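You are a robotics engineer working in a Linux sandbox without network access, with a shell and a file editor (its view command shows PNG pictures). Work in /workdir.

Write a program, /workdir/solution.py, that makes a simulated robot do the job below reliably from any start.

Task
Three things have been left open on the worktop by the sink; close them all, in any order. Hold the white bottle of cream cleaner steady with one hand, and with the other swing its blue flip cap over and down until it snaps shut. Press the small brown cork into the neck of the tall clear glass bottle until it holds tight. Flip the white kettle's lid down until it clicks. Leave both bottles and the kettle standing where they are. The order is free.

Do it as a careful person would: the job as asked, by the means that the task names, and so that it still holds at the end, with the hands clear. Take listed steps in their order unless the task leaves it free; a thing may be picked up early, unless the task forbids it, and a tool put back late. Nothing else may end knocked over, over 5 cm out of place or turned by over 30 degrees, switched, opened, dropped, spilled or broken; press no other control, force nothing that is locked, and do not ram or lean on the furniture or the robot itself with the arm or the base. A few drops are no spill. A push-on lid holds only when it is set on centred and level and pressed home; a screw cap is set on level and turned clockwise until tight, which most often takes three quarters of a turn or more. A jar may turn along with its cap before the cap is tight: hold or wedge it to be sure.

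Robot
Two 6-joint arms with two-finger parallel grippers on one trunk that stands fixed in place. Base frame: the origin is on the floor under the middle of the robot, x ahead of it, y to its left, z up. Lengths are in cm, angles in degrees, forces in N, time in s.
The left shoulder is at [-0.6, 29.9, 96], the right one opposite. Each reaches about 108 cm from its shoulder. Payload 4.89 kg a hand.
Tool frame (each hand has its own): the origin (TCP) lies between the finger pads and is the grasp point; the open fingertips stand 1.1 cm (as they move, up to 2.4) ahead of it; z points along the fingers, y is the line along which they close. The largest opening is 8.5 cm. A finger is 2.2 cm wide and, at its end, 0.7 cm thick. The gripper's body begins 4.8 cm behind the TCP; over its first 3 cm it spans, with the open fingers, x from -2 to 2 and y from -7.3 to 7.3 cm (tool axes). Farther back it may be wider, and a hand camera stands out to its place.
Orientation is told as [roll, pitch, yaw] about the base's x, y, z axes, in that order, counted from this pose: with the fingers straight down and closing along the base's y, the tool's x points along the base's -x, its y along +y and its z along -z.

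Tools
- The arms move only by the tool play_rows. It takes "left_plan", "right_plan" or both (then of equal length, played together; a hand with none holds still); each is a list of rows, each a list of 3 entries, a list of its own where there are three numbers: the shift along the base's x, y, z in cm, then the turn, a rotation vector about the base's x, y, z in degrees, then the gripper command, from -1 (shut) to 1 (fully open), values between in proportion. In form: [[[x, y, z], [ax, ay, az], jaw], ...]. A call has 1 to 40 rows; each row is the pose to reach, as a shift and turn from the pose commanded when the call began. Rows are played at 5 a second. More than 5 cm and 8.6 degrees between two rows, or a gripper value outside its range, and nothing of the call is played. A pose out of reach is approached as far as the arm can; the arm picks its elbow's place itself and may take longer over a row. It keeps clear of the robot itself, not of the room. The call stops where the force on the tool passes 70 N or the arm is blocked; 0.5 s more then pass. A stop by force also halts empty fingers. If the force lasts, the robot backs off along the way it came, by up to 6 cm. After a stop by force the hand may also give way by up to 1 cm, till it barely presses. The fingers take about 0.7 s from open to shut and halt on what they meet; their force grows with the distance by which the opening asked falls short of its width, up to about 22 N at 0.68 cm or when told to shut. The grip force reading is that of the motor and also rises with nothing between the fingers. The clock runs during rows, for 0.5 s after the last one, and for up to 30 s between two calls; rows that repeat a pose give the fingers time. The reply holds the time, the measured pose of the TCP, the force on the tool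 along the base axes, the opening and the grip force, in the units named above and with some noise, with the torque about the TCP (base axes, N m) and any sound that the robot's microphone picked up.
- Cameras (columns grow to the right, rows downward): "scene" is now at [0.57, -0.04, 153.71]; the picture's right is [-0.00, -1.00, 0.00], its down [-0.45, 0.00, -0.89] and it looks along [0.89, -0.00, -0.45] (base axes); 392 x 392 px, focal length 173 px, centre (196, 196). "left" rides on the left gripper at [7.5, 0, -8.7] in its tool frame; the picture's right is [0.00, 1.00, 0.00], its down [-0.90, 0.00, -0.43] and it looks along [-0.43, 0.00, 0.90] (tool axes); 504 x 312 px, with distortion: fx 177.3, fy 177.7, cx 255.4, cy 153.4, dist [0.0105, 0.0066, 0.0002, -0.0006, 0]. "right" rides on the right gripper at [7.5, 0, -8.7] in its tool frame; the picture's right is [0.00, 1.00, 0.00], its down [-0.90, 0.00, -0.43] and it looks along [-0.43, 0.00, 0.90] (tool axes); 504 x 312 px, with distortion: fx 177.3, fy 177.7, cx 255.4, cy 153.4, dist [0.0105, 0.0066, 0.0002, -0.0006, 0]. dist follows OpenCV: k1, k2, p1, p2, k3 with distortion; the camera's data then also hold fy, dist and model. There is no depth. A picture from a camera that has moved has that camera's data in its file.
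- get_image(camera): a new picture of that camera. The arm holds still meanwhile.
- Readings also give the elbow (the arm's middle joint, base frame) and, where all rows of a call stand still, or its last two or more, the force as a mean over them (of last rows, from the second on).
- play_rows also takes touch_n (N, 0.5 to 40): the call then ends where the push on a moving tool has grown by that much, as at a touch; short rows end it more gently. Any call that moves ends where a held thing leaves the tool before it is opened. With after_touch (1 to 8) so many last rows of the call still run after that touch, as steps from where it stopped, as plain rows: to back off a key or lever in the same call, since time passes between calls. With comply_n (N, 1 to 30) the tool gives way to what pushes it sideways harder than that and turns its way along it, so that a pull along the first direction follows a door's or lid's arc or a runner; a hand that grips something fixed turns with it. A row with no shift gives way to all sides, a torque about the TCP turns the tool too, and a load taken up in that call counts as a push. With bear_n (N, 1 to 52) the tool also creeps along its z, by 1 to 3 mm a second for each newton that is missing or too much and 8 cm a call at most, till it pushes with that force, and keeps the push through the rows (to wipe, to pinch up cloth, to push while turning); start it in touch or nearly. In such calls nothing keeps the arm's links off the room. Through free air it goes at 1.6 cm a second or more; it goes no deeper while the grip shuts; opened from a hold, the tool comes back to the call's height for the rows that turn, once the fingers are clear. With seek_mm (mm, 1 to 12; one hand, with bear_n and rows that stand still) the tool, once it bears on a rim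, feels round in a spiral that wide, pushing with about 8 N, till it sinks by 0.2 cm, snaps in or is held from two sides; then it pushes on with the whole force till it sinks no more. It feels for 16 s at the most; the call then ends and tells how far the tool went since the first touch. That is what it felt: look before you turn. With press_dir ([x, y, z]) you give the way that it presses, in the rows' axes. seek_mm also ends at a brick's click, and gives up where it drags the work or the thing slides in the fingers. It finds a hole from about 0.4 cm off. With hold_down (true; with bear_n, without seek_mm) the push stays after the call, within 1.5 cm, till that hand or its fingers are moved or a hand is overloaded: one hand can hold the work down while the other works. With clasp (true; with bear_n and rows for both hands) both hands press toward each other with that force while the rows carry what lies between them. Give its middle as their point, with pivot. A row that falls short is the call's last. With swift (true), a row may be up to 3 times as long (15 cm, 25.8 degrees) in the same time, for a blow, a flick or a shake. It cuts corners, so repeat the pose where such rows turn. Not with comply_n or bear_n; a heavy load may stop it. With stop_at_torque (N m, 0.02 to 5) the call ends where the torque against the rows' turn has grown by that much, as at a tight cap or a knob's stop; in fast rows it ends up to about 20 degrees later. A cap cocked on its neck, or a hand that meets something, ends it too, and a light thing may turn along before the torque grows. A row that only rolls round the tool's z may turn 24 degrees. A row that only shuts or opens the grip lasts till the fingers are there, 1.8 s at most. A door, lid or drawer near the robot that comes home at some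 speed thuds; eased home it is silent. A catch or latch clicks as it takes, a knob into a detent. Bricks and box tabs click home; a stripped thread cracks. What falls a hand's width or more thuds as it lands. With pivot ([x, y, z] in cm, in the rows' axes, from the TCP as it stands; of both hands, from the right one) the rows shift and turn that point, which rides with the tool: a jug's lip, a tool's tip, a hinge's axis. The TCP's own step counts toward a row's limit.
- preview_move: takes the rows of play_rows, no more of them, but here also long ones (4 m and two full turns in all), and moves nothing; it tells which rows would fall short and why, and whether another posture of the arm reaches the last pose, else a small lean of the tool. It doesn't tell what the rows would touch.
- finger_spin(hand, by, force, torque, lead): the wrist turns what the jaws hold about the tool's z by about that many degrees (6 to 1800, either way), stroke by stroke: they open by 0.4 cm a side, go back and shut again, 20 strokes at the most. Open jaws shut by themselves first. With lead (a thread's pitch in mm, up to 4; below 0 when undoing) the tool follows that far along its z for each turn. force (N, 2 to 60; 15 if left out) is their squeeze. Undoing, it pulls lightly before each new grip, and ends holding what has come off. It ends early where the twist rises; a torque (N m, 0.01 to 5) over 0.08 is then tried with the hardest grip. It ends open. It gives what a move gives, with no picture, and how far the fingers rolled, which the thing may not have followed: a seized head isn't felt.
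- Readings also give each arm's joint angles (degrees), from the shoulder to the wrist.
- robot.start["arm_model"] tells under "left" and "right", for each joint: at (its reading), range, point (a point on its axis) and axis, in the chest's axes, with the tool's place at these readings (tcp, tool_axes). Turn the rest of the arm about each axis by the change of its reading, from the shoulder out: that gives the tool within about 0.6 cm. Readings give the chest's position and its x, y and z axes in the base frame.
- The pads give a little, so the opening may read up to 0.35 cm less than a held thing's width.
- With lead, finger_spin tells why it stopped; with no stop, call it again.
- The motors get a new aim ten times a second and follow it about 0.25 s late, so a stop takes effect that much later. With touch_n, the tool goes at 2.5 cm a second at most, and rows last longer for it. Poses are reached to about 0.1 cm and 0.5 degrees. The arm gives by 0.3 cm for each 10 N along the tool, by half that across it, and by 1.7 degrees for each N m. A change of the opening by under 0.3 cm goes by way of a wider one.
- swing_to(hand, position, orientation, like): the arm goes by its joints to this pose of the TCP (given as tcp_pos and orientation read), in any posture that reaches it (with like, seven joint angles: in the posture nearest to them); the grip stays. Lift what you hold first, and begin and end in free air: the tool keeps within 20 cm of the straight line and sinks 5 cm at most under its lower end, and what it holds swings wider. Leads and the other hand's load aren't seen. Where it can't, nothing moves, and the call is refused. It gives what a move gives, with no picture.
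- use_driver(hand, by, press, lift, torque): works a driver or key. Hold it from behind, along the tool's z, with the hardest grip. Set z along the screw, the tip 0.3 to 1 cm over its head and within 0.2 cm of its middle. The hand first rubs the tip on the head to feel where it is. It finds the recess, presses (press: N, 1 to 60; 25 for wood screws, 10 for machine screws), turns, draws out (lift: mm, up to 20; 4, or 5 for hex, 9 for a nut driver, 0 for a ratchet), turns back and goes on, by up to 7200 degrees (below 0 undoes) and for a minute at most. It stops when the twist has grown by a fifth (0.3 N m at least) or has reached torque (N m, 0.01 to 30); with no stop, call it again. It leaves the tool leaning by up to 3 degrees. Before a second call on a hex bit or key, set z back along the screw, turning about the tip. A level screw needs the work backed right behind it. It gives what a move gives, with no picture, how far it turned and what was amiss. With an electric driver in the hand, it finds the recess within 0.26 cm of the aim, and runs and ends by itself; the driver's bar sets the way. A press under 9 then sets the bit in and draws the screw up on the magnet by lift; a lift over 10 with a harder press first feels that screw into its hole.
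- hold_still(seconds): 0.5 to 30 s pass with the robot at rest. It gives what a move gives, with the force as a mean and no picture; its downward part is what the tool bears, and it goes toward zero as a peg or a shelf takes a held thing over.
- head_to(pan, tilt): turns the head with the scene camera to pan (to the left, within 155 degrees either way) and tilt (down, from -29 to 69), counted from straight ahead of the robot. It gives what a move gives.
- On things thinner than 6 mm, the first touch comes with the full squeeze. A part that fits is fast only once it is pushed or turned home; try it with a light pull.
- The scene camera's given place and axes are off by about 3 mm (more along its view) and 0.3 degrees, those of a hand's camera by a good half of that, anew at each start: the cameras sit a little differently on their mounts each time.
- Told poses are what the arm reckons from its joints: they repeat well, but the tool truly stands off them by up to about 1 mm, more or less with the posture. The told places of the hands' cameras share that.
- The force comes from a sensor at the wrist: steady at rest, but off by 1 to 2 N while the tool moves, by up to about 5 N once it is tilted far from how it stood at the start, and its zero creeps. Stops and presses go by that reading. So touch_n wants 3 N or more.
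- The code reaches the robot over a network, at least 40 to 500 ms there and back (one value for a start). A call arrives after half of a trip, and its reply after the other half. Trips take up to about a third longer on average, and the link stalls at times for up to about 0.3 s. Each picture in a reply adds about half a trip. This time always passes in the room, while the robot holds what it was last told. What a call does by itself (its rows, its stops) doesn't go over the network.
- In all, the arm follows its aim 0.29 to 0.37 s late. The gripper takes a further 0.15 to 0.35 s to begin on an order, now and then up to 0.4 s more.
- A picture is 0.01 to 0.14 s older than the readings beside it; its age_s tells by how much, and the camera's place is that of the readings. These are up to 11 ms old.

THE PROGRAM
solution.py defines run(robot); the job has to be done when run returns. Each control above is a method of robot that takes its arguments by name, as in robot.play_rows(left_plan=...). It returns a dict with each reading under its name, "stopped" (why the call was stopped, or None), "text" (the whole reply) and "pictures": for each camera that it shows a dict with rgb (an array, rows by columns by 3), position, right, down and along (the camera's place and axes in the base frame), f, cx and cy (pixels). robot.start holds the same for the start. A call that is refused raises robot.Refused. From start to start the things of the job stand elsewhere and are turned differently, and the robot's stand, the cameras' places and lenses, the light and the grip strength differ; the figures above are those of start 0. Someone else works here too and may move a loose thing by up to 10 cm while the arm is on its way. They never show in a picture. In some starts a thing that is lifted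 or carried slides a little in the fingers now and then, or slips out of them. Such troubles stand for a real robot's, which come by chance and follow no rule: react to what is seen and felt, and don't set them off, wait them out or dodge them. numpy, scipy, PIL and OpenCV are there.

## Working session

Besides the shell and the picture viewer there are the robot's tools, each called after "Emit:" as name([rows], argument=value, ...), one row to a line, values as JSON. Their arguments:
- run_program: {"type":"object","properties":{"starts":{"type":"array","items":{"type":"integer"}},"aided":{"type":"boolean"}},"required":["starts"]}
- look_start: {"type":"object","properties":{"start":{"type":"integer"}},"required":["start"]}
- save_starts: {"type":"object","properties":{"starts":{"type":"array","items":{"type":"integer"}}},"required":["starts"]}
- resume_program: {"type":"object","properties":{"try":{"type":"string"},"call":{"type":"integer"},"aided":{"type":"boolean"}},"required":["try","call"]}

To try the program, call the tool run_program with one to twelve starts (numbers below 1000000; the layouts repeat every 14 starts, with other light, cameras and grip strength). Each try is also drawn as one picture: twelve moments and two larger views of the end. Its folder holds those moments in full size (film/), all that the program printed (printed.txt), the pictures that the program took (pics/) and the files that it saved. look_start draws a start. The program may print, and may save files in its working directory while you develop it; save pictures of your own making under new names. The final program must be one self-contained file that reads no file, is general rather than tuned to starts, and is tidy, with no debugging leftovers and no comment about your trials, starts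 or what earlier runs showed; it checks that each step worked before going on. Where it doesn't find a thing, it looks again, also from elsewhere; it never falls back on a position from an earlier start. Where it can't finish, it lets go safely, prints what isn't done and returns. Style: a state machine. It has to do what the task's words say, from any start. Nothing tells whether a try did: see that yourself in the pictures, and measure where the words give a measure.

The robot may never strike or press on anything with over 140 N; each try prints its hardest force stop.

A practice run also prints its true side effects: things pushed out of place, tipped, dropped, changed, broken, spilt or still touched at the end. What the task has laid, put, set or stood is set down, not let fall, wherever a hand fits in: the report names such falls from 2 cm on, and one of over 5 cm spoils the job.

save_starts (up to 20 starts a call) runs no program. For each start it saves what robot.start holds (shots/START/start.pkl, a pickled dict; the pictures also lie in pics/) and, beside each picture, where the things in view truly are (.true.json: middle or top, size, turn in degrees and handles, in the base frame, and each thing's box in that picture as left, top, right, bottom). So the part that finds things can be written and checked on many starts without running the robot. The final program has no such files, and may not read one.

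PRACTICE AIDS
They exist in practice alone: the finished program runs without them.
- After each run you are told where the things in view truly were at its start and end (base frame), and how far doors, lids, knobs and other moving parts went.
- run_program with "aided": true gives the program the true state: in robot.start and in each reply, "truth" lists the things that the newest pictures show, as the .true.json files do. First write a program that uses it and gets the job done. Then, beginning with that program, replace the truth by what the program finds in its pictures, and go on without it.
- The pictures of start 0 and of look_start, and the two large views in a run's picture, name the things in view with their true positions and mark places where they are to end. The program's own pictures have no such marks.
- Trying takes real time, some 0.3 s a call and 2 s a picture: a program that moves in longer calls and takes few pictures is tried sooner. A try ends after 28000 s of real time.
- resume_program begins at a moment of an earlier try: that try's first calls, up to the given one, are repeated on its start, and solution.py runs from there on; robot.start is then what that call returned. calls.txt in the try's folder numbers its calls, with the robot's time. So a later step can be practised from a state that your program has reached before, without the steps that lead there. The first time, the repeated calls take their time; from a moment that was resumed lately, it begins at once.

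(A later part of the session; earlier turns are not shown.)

View /workdir/tmp/sc0.png

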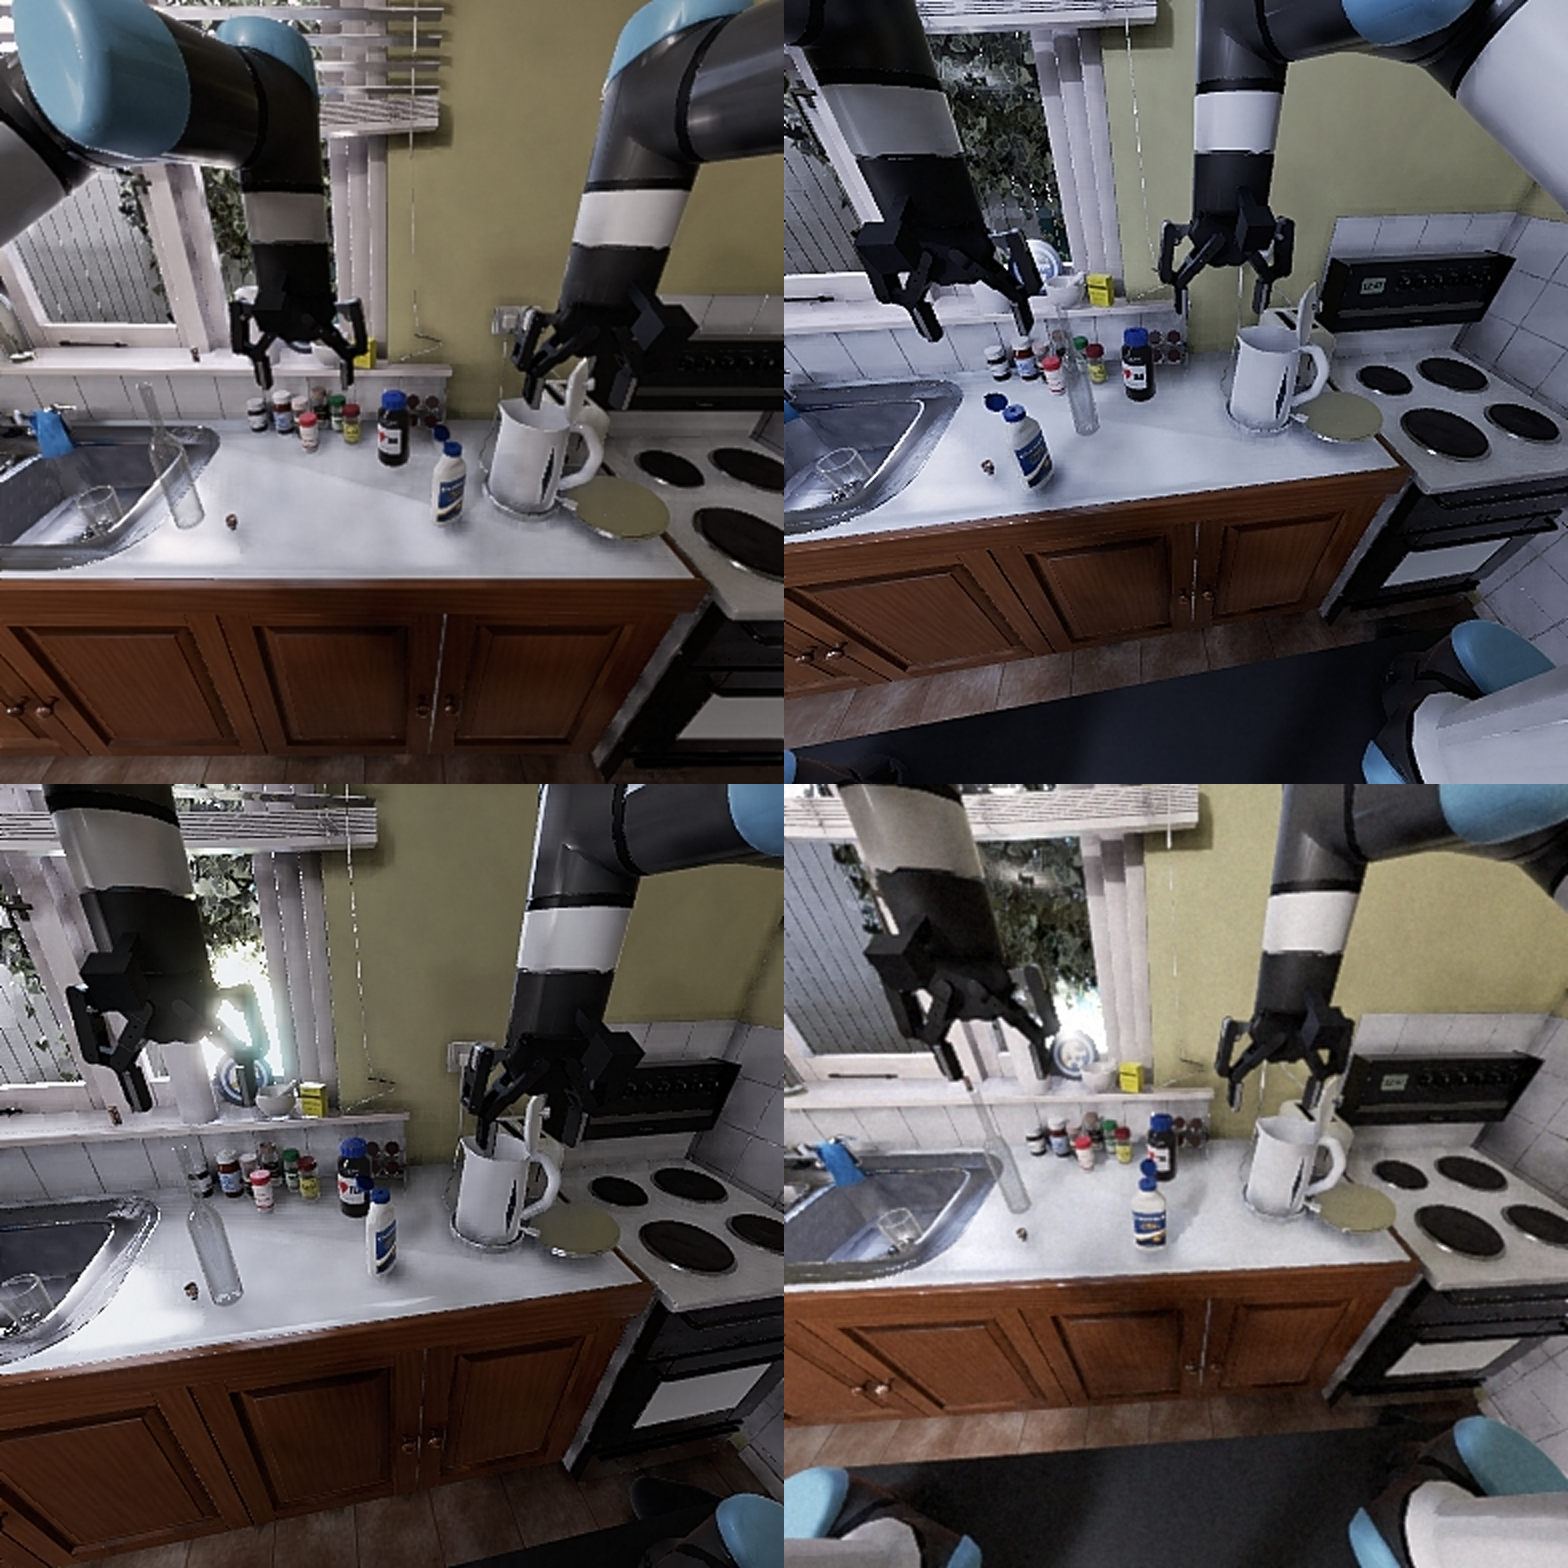

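View /workdir/tmp/sc4.png

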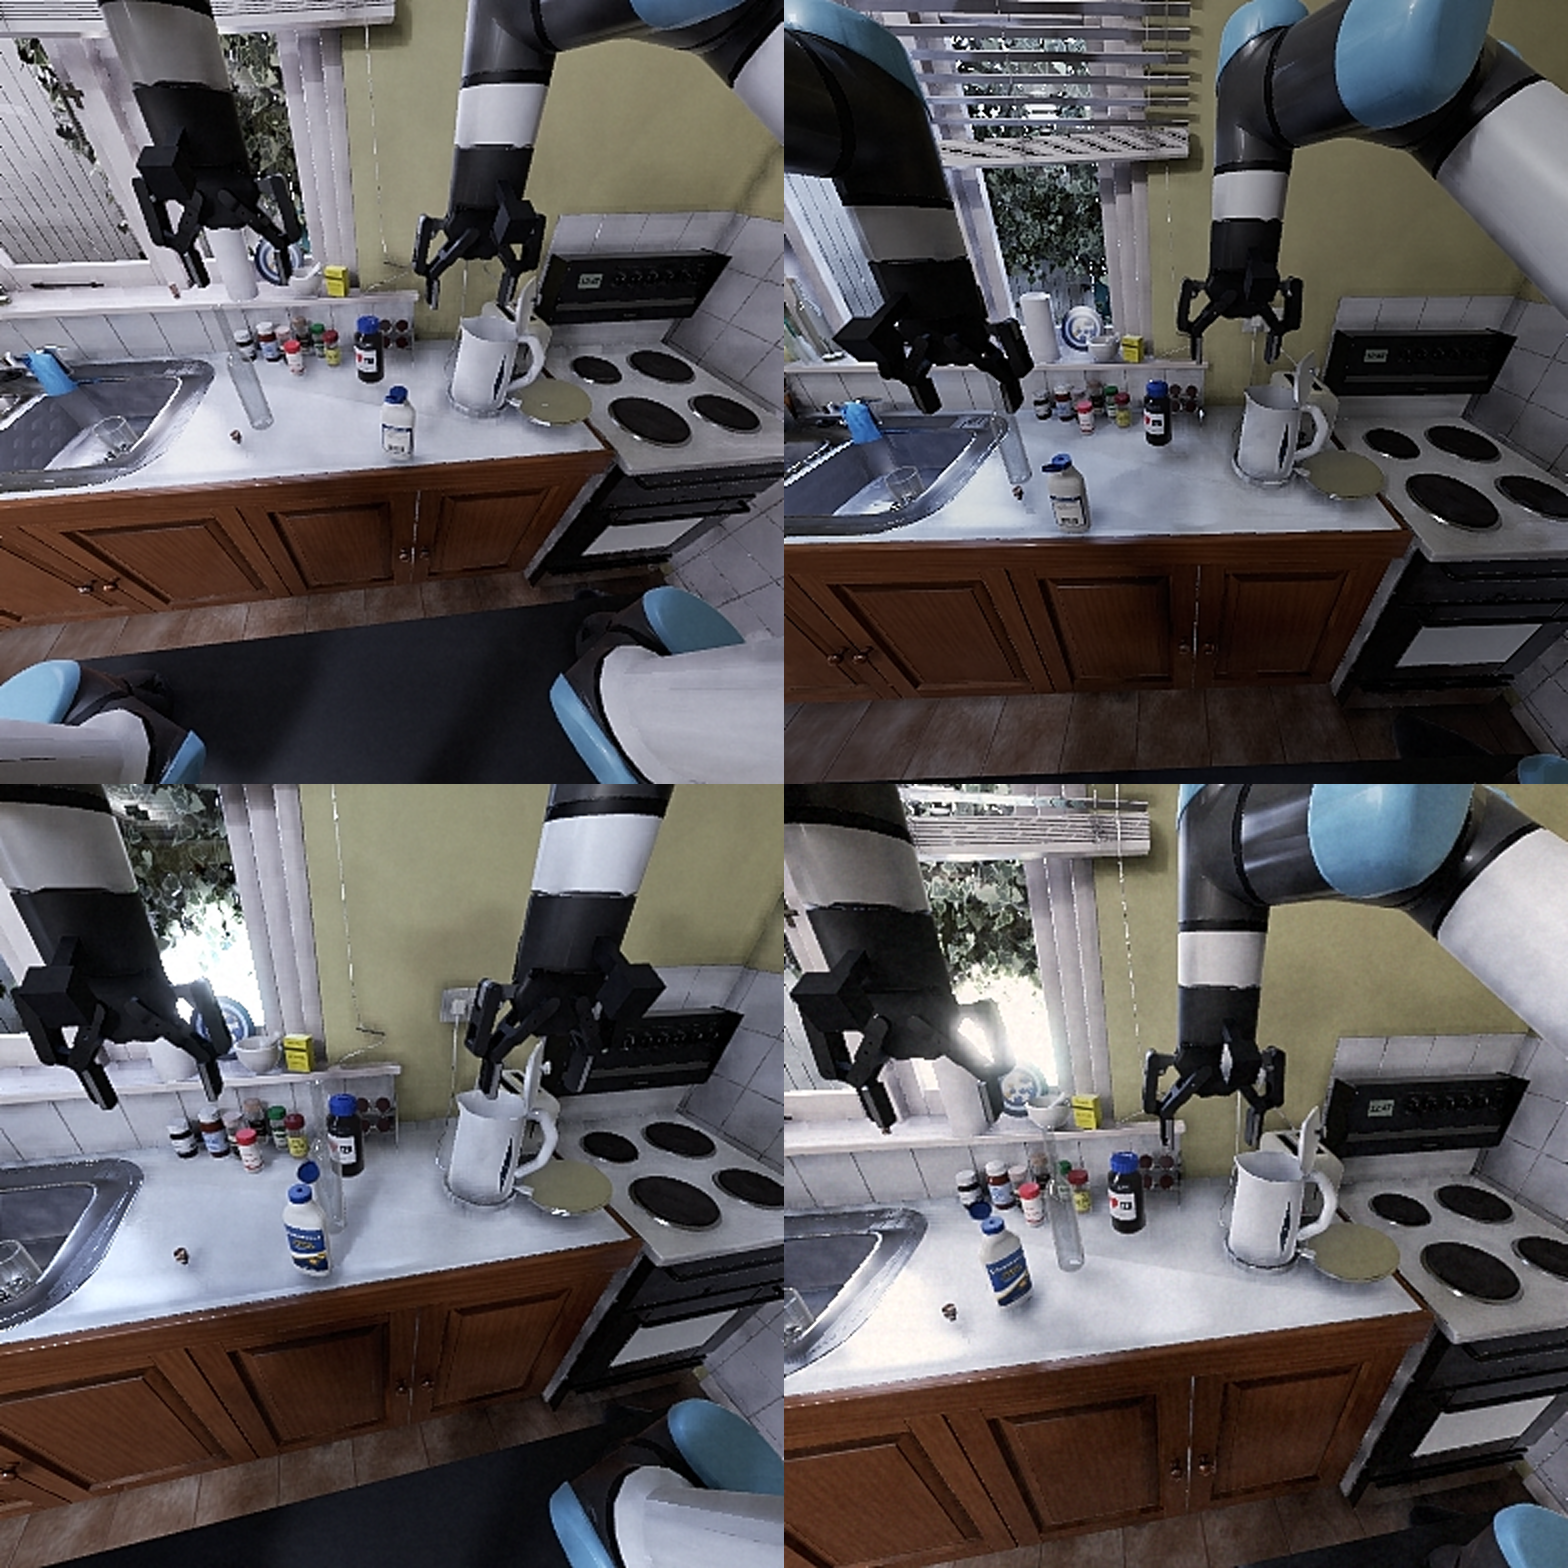

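View /workdir/tmp/sc8.png

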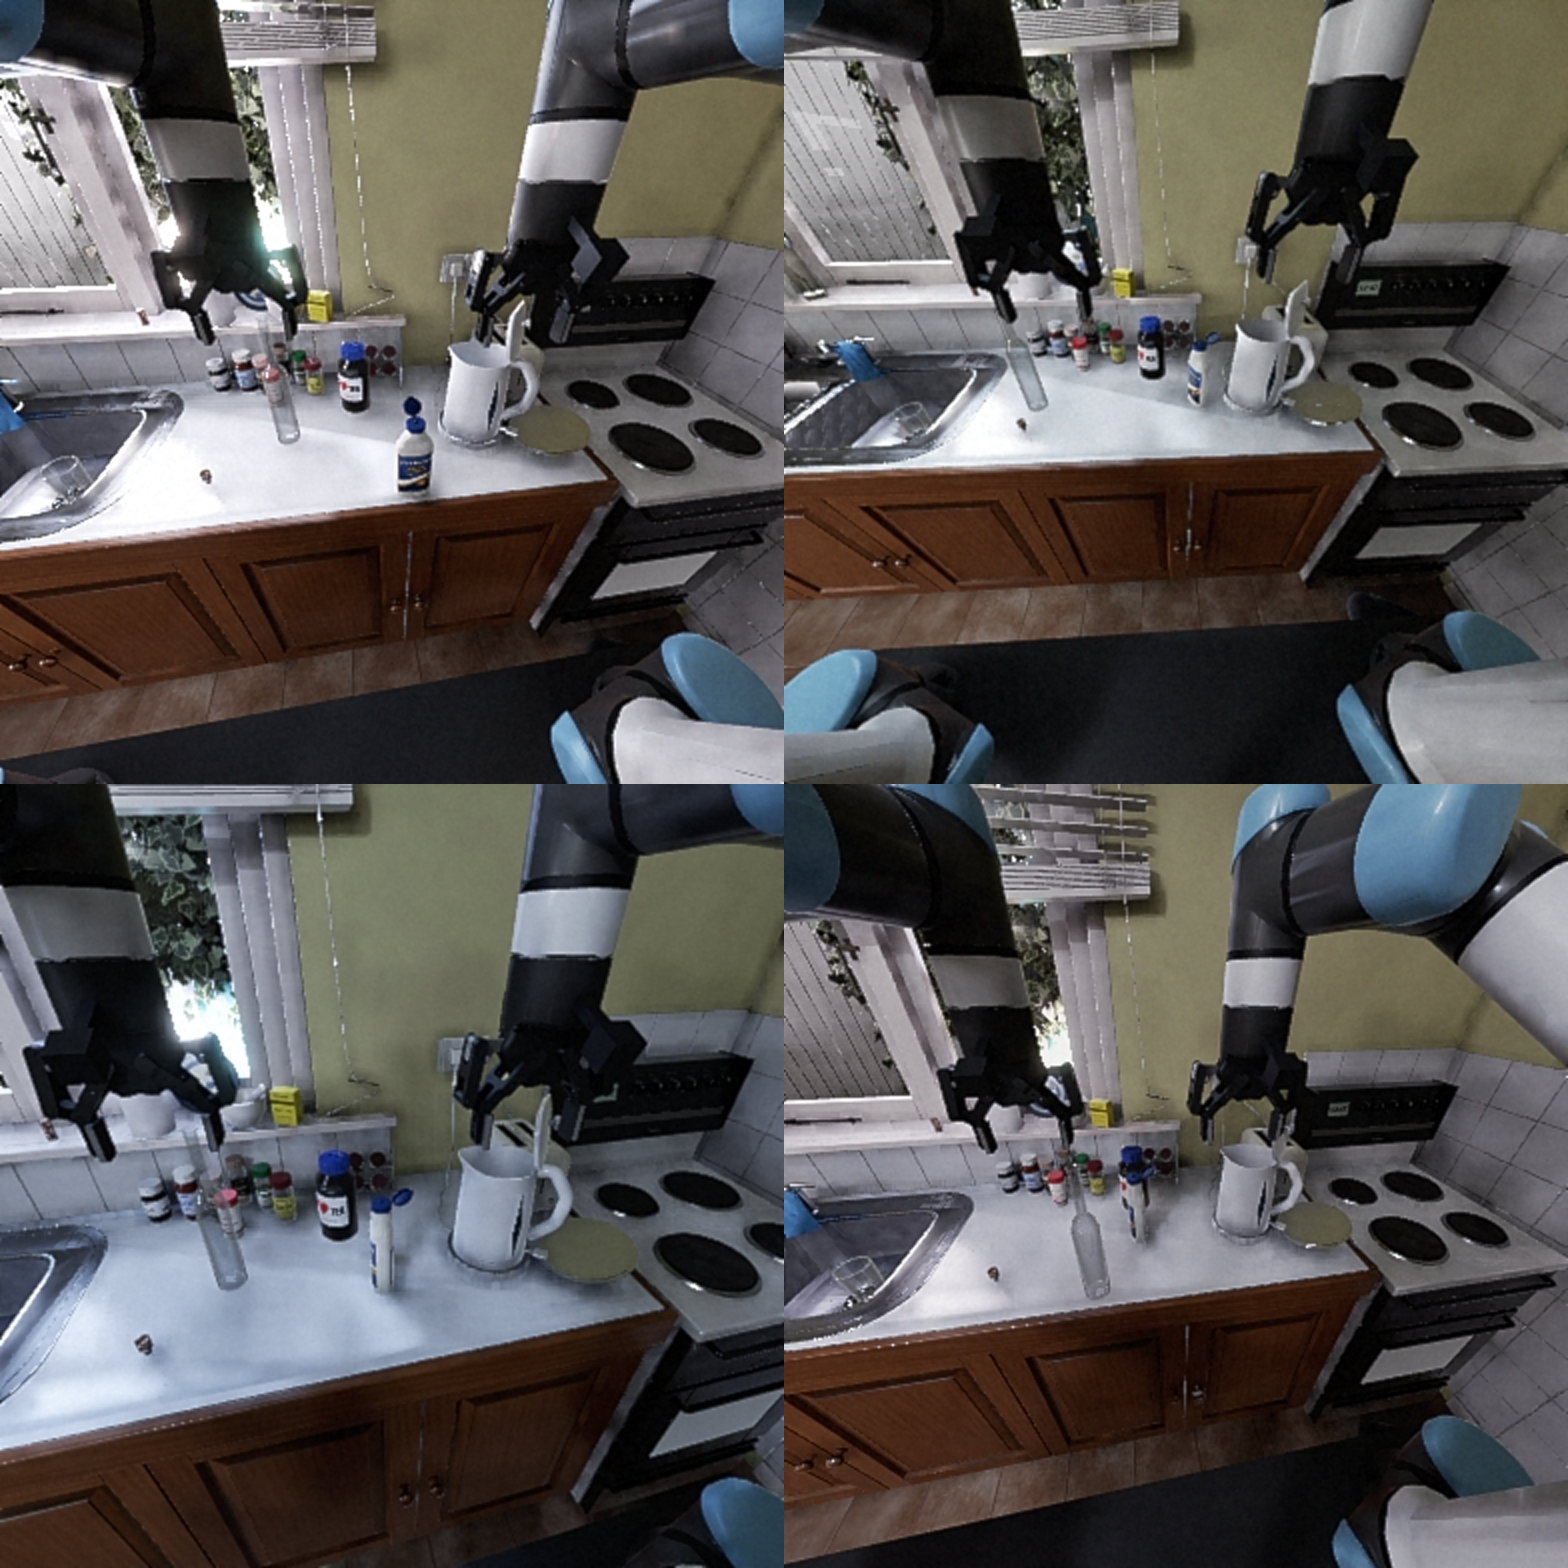

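```bash
cd /workdir; mkdir -p exp; cat > exp/base.py <<'E'
import numpy as np, cv2, pickle, json
from scipy.spatial.transform import Rotation as Rot
R0=np.diag([-1.,1.,-1.])
def unit(v):
    v=np.asarray(v,float); return v/np.linalg.norm(v)
def ori2R(o): return Rot.from_euler('xyz',o,degrees=True).as_matrix()@R0
def toolR(az,tilt,roll=0):
    """fingers lean by tilt from straight down toward azimuth az; roll about the tool z"""
    return Rot.from_euler('ZY',[az,-tilt],degrees=True).as_matrix()@R0@Rot.from_euler('z',roll,degrees=True).as_matrix()
CAMP=np.array([7.5,0,-8.7]); CAMA=unit([-0.43,0,0.9])
class Bot:
    def __init__(s,robot):
        s.r=robot; s.last=robot.start; s.jaw={h:(1. if robot.start[h+'_opening']>8 else -1.) for h in('left','right')}; s.n=0; s.log=[]
    def pose(s,h): return np.array(s.last[h+'_tcp_pos'],float),ori2R(s.last[h+'_orientation'])
    def rows(s,h,wps,step=4.5,astep=8,jaw=None):
        p0,Ra=s.pose(h); p,R=p0,Ra; rows=[]
        if jaw is not None: s.jaw[h]=jaw
        for q,Q in wps:
            q=np.array(q,float); Q=R if Q is None else Q
            rv=Rot.from_matrix(Q@R.T).as_rotvec()
            n=max(1,int(np.ceil(max(np.linalg.norm(q-p)/step,np.degrees(np.linalg.norm(rv))/astep))))
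            for i in range(1,n+1):
                Ri=Rot.from_rotvec(rv*i/n).as_matrix()@R
                rows.append([list(p+(q-p)*i/n-p0),list(Rot.from_matrix(Ri@Ra.T).as_rotvec(degrees=True)),s.jaw[h]])
            p,R=q,Q
        return rows
    def go(s,h,p,R=None,**kw): return s.path(h,[(p,R)],**kw)
    def path(s,h,wps,step=4.5,astep=8,jaw=None,hold=0,**kw):
        rows=s.rows(h,wps,step,astep,jaw); rows+= [rows[-1]]*hold
        assert len(rows)<=40,len(rows)
        s.last=s.r.play_rows(**{h+'_plan':rows},**kw)
        r=s.last
        print(h,'t',r['t'],'pos',r[h+'_tcp_pos'],'want',np.round(wps[-1][0],2),'ori',r[h+'_orientation'],'F',r[h+'_ft_force'],'T',r[h+'_torque'],'open',r[h+'_opening'],'stop',r['stopped'],{k:v for k,v in r.items() if 'sound' in k or 'hear' in k},list(r.get('pictures',{})))
        return r
    def pic(s,c,name=None):
        r=s.r.get_image(camera=c); p=r['pictures'][c]
        s.n+=1
        rec=dict(p); rec['truth']=r.get('truth'); rec['cam']=c
        for h in('left','right'):
            rec[h]=(s.last[h+'_tcp_pos'],s.last[h+'_orientation'],s.last[h+'_opening'])
        pickle.dump(rec,open(f'v{s.n:02d}_{name or c}.pkl','wb'))
        return p
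    def look(s,h,target,dist,az,tilt,roll=0,**kw):
        R=toolR(az,tilt,roll); cam=np.array(target,float)-R@CAMA*dist
        return s.go(h,cam-R@CAMP,R,**kw)
def truth(r):
    t=r['truth']
    if isinstance(t,dict): t=t.get('things',t)
    return {x['name']:x for x in t}
E
cat > exp/e1.py <<'E'
def run(robot):
    b=Bot(robot)
    print(robot.start['truth'])
    T=truth(robot.start)
    g=np.array(T['tall glass bottle']['centre']); c=np.array(T['cream cleaner']['centre']); k=np.array(T['kettle lid']['pivot'])
    r=b.go('left',[45,35,136],toolR(0,0)); print(r['text']); print(r.keys())
    b.pic('left')
    b.go('left',[g[0],g[1],131],toolR(0,0)); b.pic('left')
    b.go('left',[g[0]+5,g[1],128],toolR(0,0)); b.pic('left')
    b.go('left',[g[0]-8,g[1],131],toolR(0,0)); 
    b.go('left',[g[0]-8,g[1],123],toolR(0,45)); b.pic('left')
    b.go('left',[45,30,125],toolR(0,0))
    b.go('left',[54,30,102],toolR(0,0)); b.pic('left')
    b.go('left',[52,30,96],toolR(0,25)); b.pic('left')
    b.go('left',[45,30,125],toolR(0,0))
    b.go('right',[c[0]+2,c[1],118],toolR(0,0)); b.pic('right')
    b.go('right',[c[0]-8,c[1],112],toolR(0,45)); b.pic('right')
    b.go('right',[c[0]-13,c[1],104],toolR(0,60)); b.pic('right')
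    b.go('right',[c[0]-13,c[1],135],toolR(0,0))
    b.go('right',[k[0],k[1]+4,135],toolR(0,0)); b.pic('right')
    b.go('right',[k[0]-13,k[1]+10,124],toolR(-38,45)); b.pic('right')
    b.go('right',[35,-40,135],toolR(0,0))
    b.go('left',[30,50,135],toolR(0,0))
    r=robot.head_to(pan=0,tilt=40); print(r['text'], r.keys())
    b.pic('scene')
E
cat exp/base.py exp/e1.py > solution.py
```

```text
(no output)
```

Emit:
run_program(starts=[0], aided=true)

```text
start 0: the program ran to its end; ended at 35 s after 30 calls; force stops 0; side effects: none; picture: runs/003_start0/film.png
truly, at the start (base frame, cm): cream cleaner middle [60.2, -13.5, 100.3], turned -58.0 degrees; cream cleaner flip lid middle [63.5, -11.4, 111.4], turned to 150.0 degrees (shut 0.0, open 150.0); tall glass bottle middle [59.3, 45.8, 107.5], turned -180.0 degrees; kettle lid middle [63.8, -38.7, 121.4], turned to 81.9 degrees (shut 0.0, open 82.0)
truly, at the end (base frame, cm): cream cleaner middle [60.2, -13.5, 100.3], turned -58.0 degrees; cream cleaner flip lid middle [63.5, -11.4, 111.4], turned to 150.0 degrees (shut 0.0, open 150.0); tall glass bottle middle [59.3, 45.8, 107.5], turned -180.0 degrees; kettle lid middle [63.8, -38.7, 121.4], turned to 81.9 degrees (shut 0.0, open 82.0)
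truly, parts that move: cream cleaner flip lid turns from 0 (shut) to 150 (open) degrees: 150 at the start, 150 to 150 on the way, 150 at the end; kettle lid turns from 0 (shut) to 82 (open) degrees: 81.9 at the start, 81.9 to 81.9 on the way, 81.9 at the end; kettle switch turns from 0 (shut) to 14 (open) degrees: -0 at the start, -0 to -0 on the way, -0 at the end; toaster lever slides from 0 (shut) to 58 (open) mm: -0 at the start, -0 to -0 on the way, -0 at the end
n 8.53 stop None {} []
left t 16.1 pos [44.97, 29.93, 125.03] want [ 45  30 125] ori [-0.1, -0.4, 0.0] F [0.0, -0.1, -0.5] T [0.02, 0.0, -0.02] open 8.53 stop None {} []
right t 18.4 pos [62.2, -13.47, 117.94] want [ 62.2 -13.5 118. ] ori [0.1, 0.0, -0.1] F [0.1, 0.0, 0.7] T [-0.02, 0.02, -0.01] open 8.53 stop None {} []
right t 20.4 pos [52.24, -13.5, 112.02] want [ 52.2 -13.5 112. ] ori [0.2, -45.1, -0.1] F [2.1, 1.1, -0.4] T [-0.15, 0.32, -0.08] open 8.53 stop None {} []
right t 21.8 pos [47.15, -13.51, 104.09] want [ 47.2 -13.5 104. ] ori [-0.3, -60.0, 0.1] F [3.1, 0.7, -2.0] T [-0.14, 0.14, -0.06] open 8.53 stop None {} []
right t 24.3 pos [47.17, -13.54, 134.96] want [ 47.2 -13.5 135. ] ori [0.2, 0.2, 0.1] F [-0.3, 0.1, 0.7] T [-0.01, -0.05, -0.03] open 8.53 stop None {} []
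right t 26.4 pos [63.07, -35.47, 134.97] want [ 63.1 -35.5 135. ] ori [0.1, -0.1, 0.2] F [-0.3, 0.1, 0.1] T [-0.03, -0.06, -0.01] open 8.53 stop None {} []
right t 28.8 pos [50.19, -29.51, 124.01] want [ 50.1 -29.5 124. ] ori [-0.2, -44.9, -38.1] F [3.5, 0.2, 0.4] T [0.03, 0.49, -0.21] open 8.53 stop None {} []
right t 31.2 pos [34.99, -39.96, 135.0] want [ 35 -40 135] ori [0.1, -0.3, -0.3] F [0.1, 0.2, 0.1] T [-0.04, 0.04, -0.02] open 8.53 stop None {} []
left t 33.2 pos [29.99, 49.97, 135.01] want [ 30  50 135] ori [0.1, -0.1, -0.1] F [-0.2, -0.4, -0.4] T [0.07, -0.04, -0.01] open 8.53 stop None {} []
t: 34.5
left_tcp_pos: [30.0, 49.98, 135.01]
left_orientation: [0.2, 0.0, -0.1]
left_ft_force: [0.3, -0.6, -0.2]
left_torque: [0.08, 0.04, -0.01]
left_opening: 8.53
left_gripper_force: 0.0
left_joint angles: [-50.2, -26.2, 0.0, 76.5, 50.4, 90.2, -50.3]
left_elbow: [-5.5, 27.19, 134.1]
right_tcp_pos: [35.0, -39.99, 134.97]
right_orientation: [0.0, 0.0, -0.4]
right_ft_force: [0.4, -0.4, -0.3]
right_torque: [0.05, 0.05, 0.02]
right_opening: 8.53
right_gripper_force: 0.1
right_joint angles: [-23.4, -21.4, 0.0, 74.3, 52.9, 90.0, -23.1]
right_elbow: [-7.91, -35.21, 135.58]
chest position: [0.01, -0.01, 96.0]
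chest axes: [[1.0, 0.0, 0.0], [0.0, 1.0, 0.0], [0.0, 0.0, 1.0]]
head pan, tilt: [0.1, 39.9] dict_keys(['stopped', 'text', 't', 'left_tcp_pos', 'left_orientation', 'left_ft_force', 'left_torque', 'left_opening', 'left_gripper_force', 'left_joint angles', 'left_elbow', 'right_tcp_pos', 'right_orientation', 'right_ft_force', 'right_torque', 'right_opening', 'right_gripper_force', 'right_joint angles', 'right_elbow', 'chest position', 'chest axes', 'head pan, tilt', 'truth', 'pictures'])
```

```bash
cd /workdir; ls runs/003_start0 runs/003_start0/*/; head -c 3500 runs/003_start0/printed.txt; cat runs/003_start0/calls.txt | head -8
cat > tools/mont.py <<'E'
import sys,pickle,cv2,numpy as np
# usage: mont.py out cols scale files...
out,cols,sc=sys.argv[1],int(sys.argv[2]),float(sys.argv[3])
ims=[]
for f in sys.argv[4:]:
    crop=None
    if ':' in f: f,c=f.split(':'); crop=list(map(int,c.split(',')))
    im=pickle.load(open(f,'rb'))['rgb'][:,:,::-1] if f.endswith('pkl') else cv2.imread(f)
    if crop: im=im[crop[1]:crop[3],crop[0]:crop[2]]
    ims.append(cv2.resize(im,None,fx=sc,fy=sc,interpolation=cv2.INTER_CUBIC if sc>=1 else cv2.INTER_AREA))
H=max(i.shape[0] for i in ims);W=max(i.shape[1] for i in ims)
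rows=-(-len(ims)//cols); M=np.zeros((rows*H,cols*W,3),np.uint8)
for k,i in enumerate(ims): M[k//cols*H:k//cols*H+i.shape[0],k%cols*W:k%cols*W+i.shape[1]]=i
cv2.imwrite(out,M)
E
python3 tools/mont.py tmp/a.png 2 1.5 runs/003_start0/v0[1-6]*.pkl;  python3 tools/mont.py tmp/b.png 2 1.5 runs/003_start0/v0[7-9]*.pkl runs/003_start0/v1[01]*.pkl
```

```text
runs/003_start0:
calls.txt
film
film.png
pics
printed.txt
solution.py
v01_left.pkl
v02_left.pkl
v03_left.pkl
v04_left.pkl
v05_left.pkl
v06_left.pkl
v07_right.pkl
v08_right.pkl
v09_right.pkl
v10_right.pkl
v11_right.pkl
v12_scene.pkl

runs/003_start0/film/:
00_0s.png
01_6s.png
02_6s.png
03_12s.png
04_18s.png
05_18s.png
06_24s.png
07_24s.png
08_31s.png
09_35s.png
10_35s.png
11_35s.png

runs/003_start0/pics/:
000_left.json
000_left.png
000_right.json
000_right.png
000_scene.json
000_scene.png
002_left.json
002_left.png
004_left.json
004_left.png
006_left.json
006_left.png
010_left.json
010_left.png
014_left.json
014_left.png
016_left.json
016_left.png
020_right.json
020_right.png
022_right.json
022_right.png
024_right.json
024_right.png
028_right.json
028_right.png
030_right.json
030_right.png
035_scene.json
035_scene.png
[{'name': 'cream cleaner', 'centre': [60.2, -13.5, 100.3], 'size': [8.0, 4.6, 20.5], 'yaw': -58.0, 'tilt': 0, 'foot_top_z': [90.0, 110.5]}, {'name': 'cream cleaner flip lid', 'centre': [63.5, -11.4, 111.4], 'handles': [[65.0, -10.5, 112.7]], 'moves': 'turns', 'axis': [-0.53, 0.85, 0.0], 'pivot': [61.9, -12.4, 110.7], 'now': 150.0, 'shut_open': [0.0, 150.0]}, {'name': 'tall glass bottle', 'centre': [59.3, 45.8, 107.5], 'size': [6.0, 5.9, 35.0], 'yaw': -180.0, 'tilt': 0, 'foot_top_z': [90.0, 125.0]}, {'name': 'kettle lid', 'centre': [63.8, -38.7, 121.4], 'handles': [[62.5, -40.3, 123.8]], 'moves': 'turns', 'axis':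 [0.79, -0.62, 0.0], 'pivot': [63.1, -39.5, 114.4], 'now': 81.9, 'shut_open': [0.0, 82.0]}]
left t 1.9 pos [44.98, 35.0, 136.01] want [ 45  35 136] ori [-0.2, 0.0, 0.0] F [0.0, 0.0, -0.2] T [0.0, -0.01, 0.0] open 8.53 stop None {} []
t: 1.9
left_tcp_pos: [44.98, 35.0, 136.01]
left_orientation: [-0.2, 0.0, 0.0]
left_ft_force: [0.0, 0.0, -0.2]
left_torque: [0.0, -0.01, 0.0]
left_opening: 8.53
left_gripper_force: 0.0
left_joint angles: [-9.8, -7.0, 0.0, 62.8, 55.7, 89.8, -9.8]
left_elbow: [1.0, 40.39, 138.19]
right_tcp_pos: [33.11, -20.19, 136.17]
right_orientation: [0.1, -0.1, -0.1]
right_ft_force: [0.0, -0.2, 0.0]
right_torque: [0.02, 0.02, -0.02]
right_opening: 8.53
right_gripper_force: 0.0
right_joint angles: [16.1, -13.2, 0.0, 67.4, 54.3, 89.9, 16.2]
right_elbow: [-3.5, -44.01, 137.41]
left joints allow a turn about the tool's z of: [160.0, -180.0]
chest position: [-0.0, -0.01, 96.0]
chest axes: [[1.0, 0.0, 0.0001], [0.0, 1.0, 0.0001], [-0.0001, -0.0001, 1.0]]
head pan, tilt: [-0.2, 26.6]
dict_keys(['stopped', 'text', 't', 'left_tcp_pos', 'left_orientation', 'left_ft_force', 'left_torque', 'left_opening', 'left_gripper_force', 'left_joint angles', 'left_elbow', 'right_tcp_pos', 'right_orientation', 'right_ft_force', 'right_torque', 'right_opening', 'right_gripper_force', 'right_joint angles', 'right_elbow', "left joints allow a turn about the tool's z of", 'chest position', 'chest axes', 'head pan, tilt', 'truth', 'pictures'])
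left t 3.7 pos [59.35, 45.75, 131.03] want [ 59.3  45.8 131. ] ori [-0.1, 0.1, 0.0] F [-0.3, -0.2, 0.3] T [0.01, -0.05, -0.02] open 8.53 stop None {} []
left t 4.8 pos [64.33, 45.87, 127.94] want [ 64.3  45.8 128. ] ori [0.0, 0.1, 0.0] F [0.3, -0.3, 0.3] T [0.04, 0.04, 0.0] open 8.53 stop None {} []
left t 6.3 pos [51.16, 45.78, 131.03] want [ 51.3  45.8 131. ] ori [0.4, -0.1, 0.0] F [-0.1, -0.4, 0.4] T [0.08, 0.0, -0.01] open 8.53 stop None {} []
left t 8.2 pos [51.35, 45.75, 123.04] want [ 51.3  45.8 123. ] ori [0.0, -45.1, 0.0] F [2.2, -0.7, 2.3] T [0.02, 0.46, 0.07] open 8.53 stop None {} []
left t 10.4 pos [45.03, 30.08, 124.96] want [ 45  30 125] ori [-0.1, -0.2, -0.1] F [-0.5, 0.2, -0.2] T [-0.02, -0.05, -0.01] open 8.53 stop None {} []
left t 12.3 pos [53.95, 29.92, 101.98] want [ 54  30 102] ori [0.0, 0.3, -0.1] F [0.0, 0.3, -0.2] T [-0.04, -0.02, 0.0] open 8.53 stop None {} []
left t 13.9 pos [52.05, 30.09, 95.99] want [52 30 96] ori [-0.2, -25.0, 0.3] F [0.4, -0.2, 1.1] T [0.0, 0.11, 0.03] open 8.53 stop None {} []
left t 16.1 pos [44.97, 29.93, 125.03] want [ 45  30 125] ori [-0.1, -0.4, 0.0] F [0.0, -0.1, -0.5] T [0.02, 0.0, -0.02] open 8.53 stop None {} []
right t 18.4 pos [62.2, -13.47, 117.94] want [ 62.2 -13.5 118. ] ori [0.1, 0.0, -0.1] F [0.1, 0.0, 0.7] T [-0.02, 0.02, -0.01] open 8.53 stop None {} []
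right t 20.4 pos [52.24, -13.5, 112.02] want [ 52.2 -13.5 112. ] ori [0.2, -45.1, -0.11 1.9 s play_rows
2 1.9 s get_image
3 3.7 s play_rows
4 3.7 s get_image
5 4.8 s play_rows
6 4.9 s get_image
7 6.3 s play_rows
8 8.2 s play_rows
```

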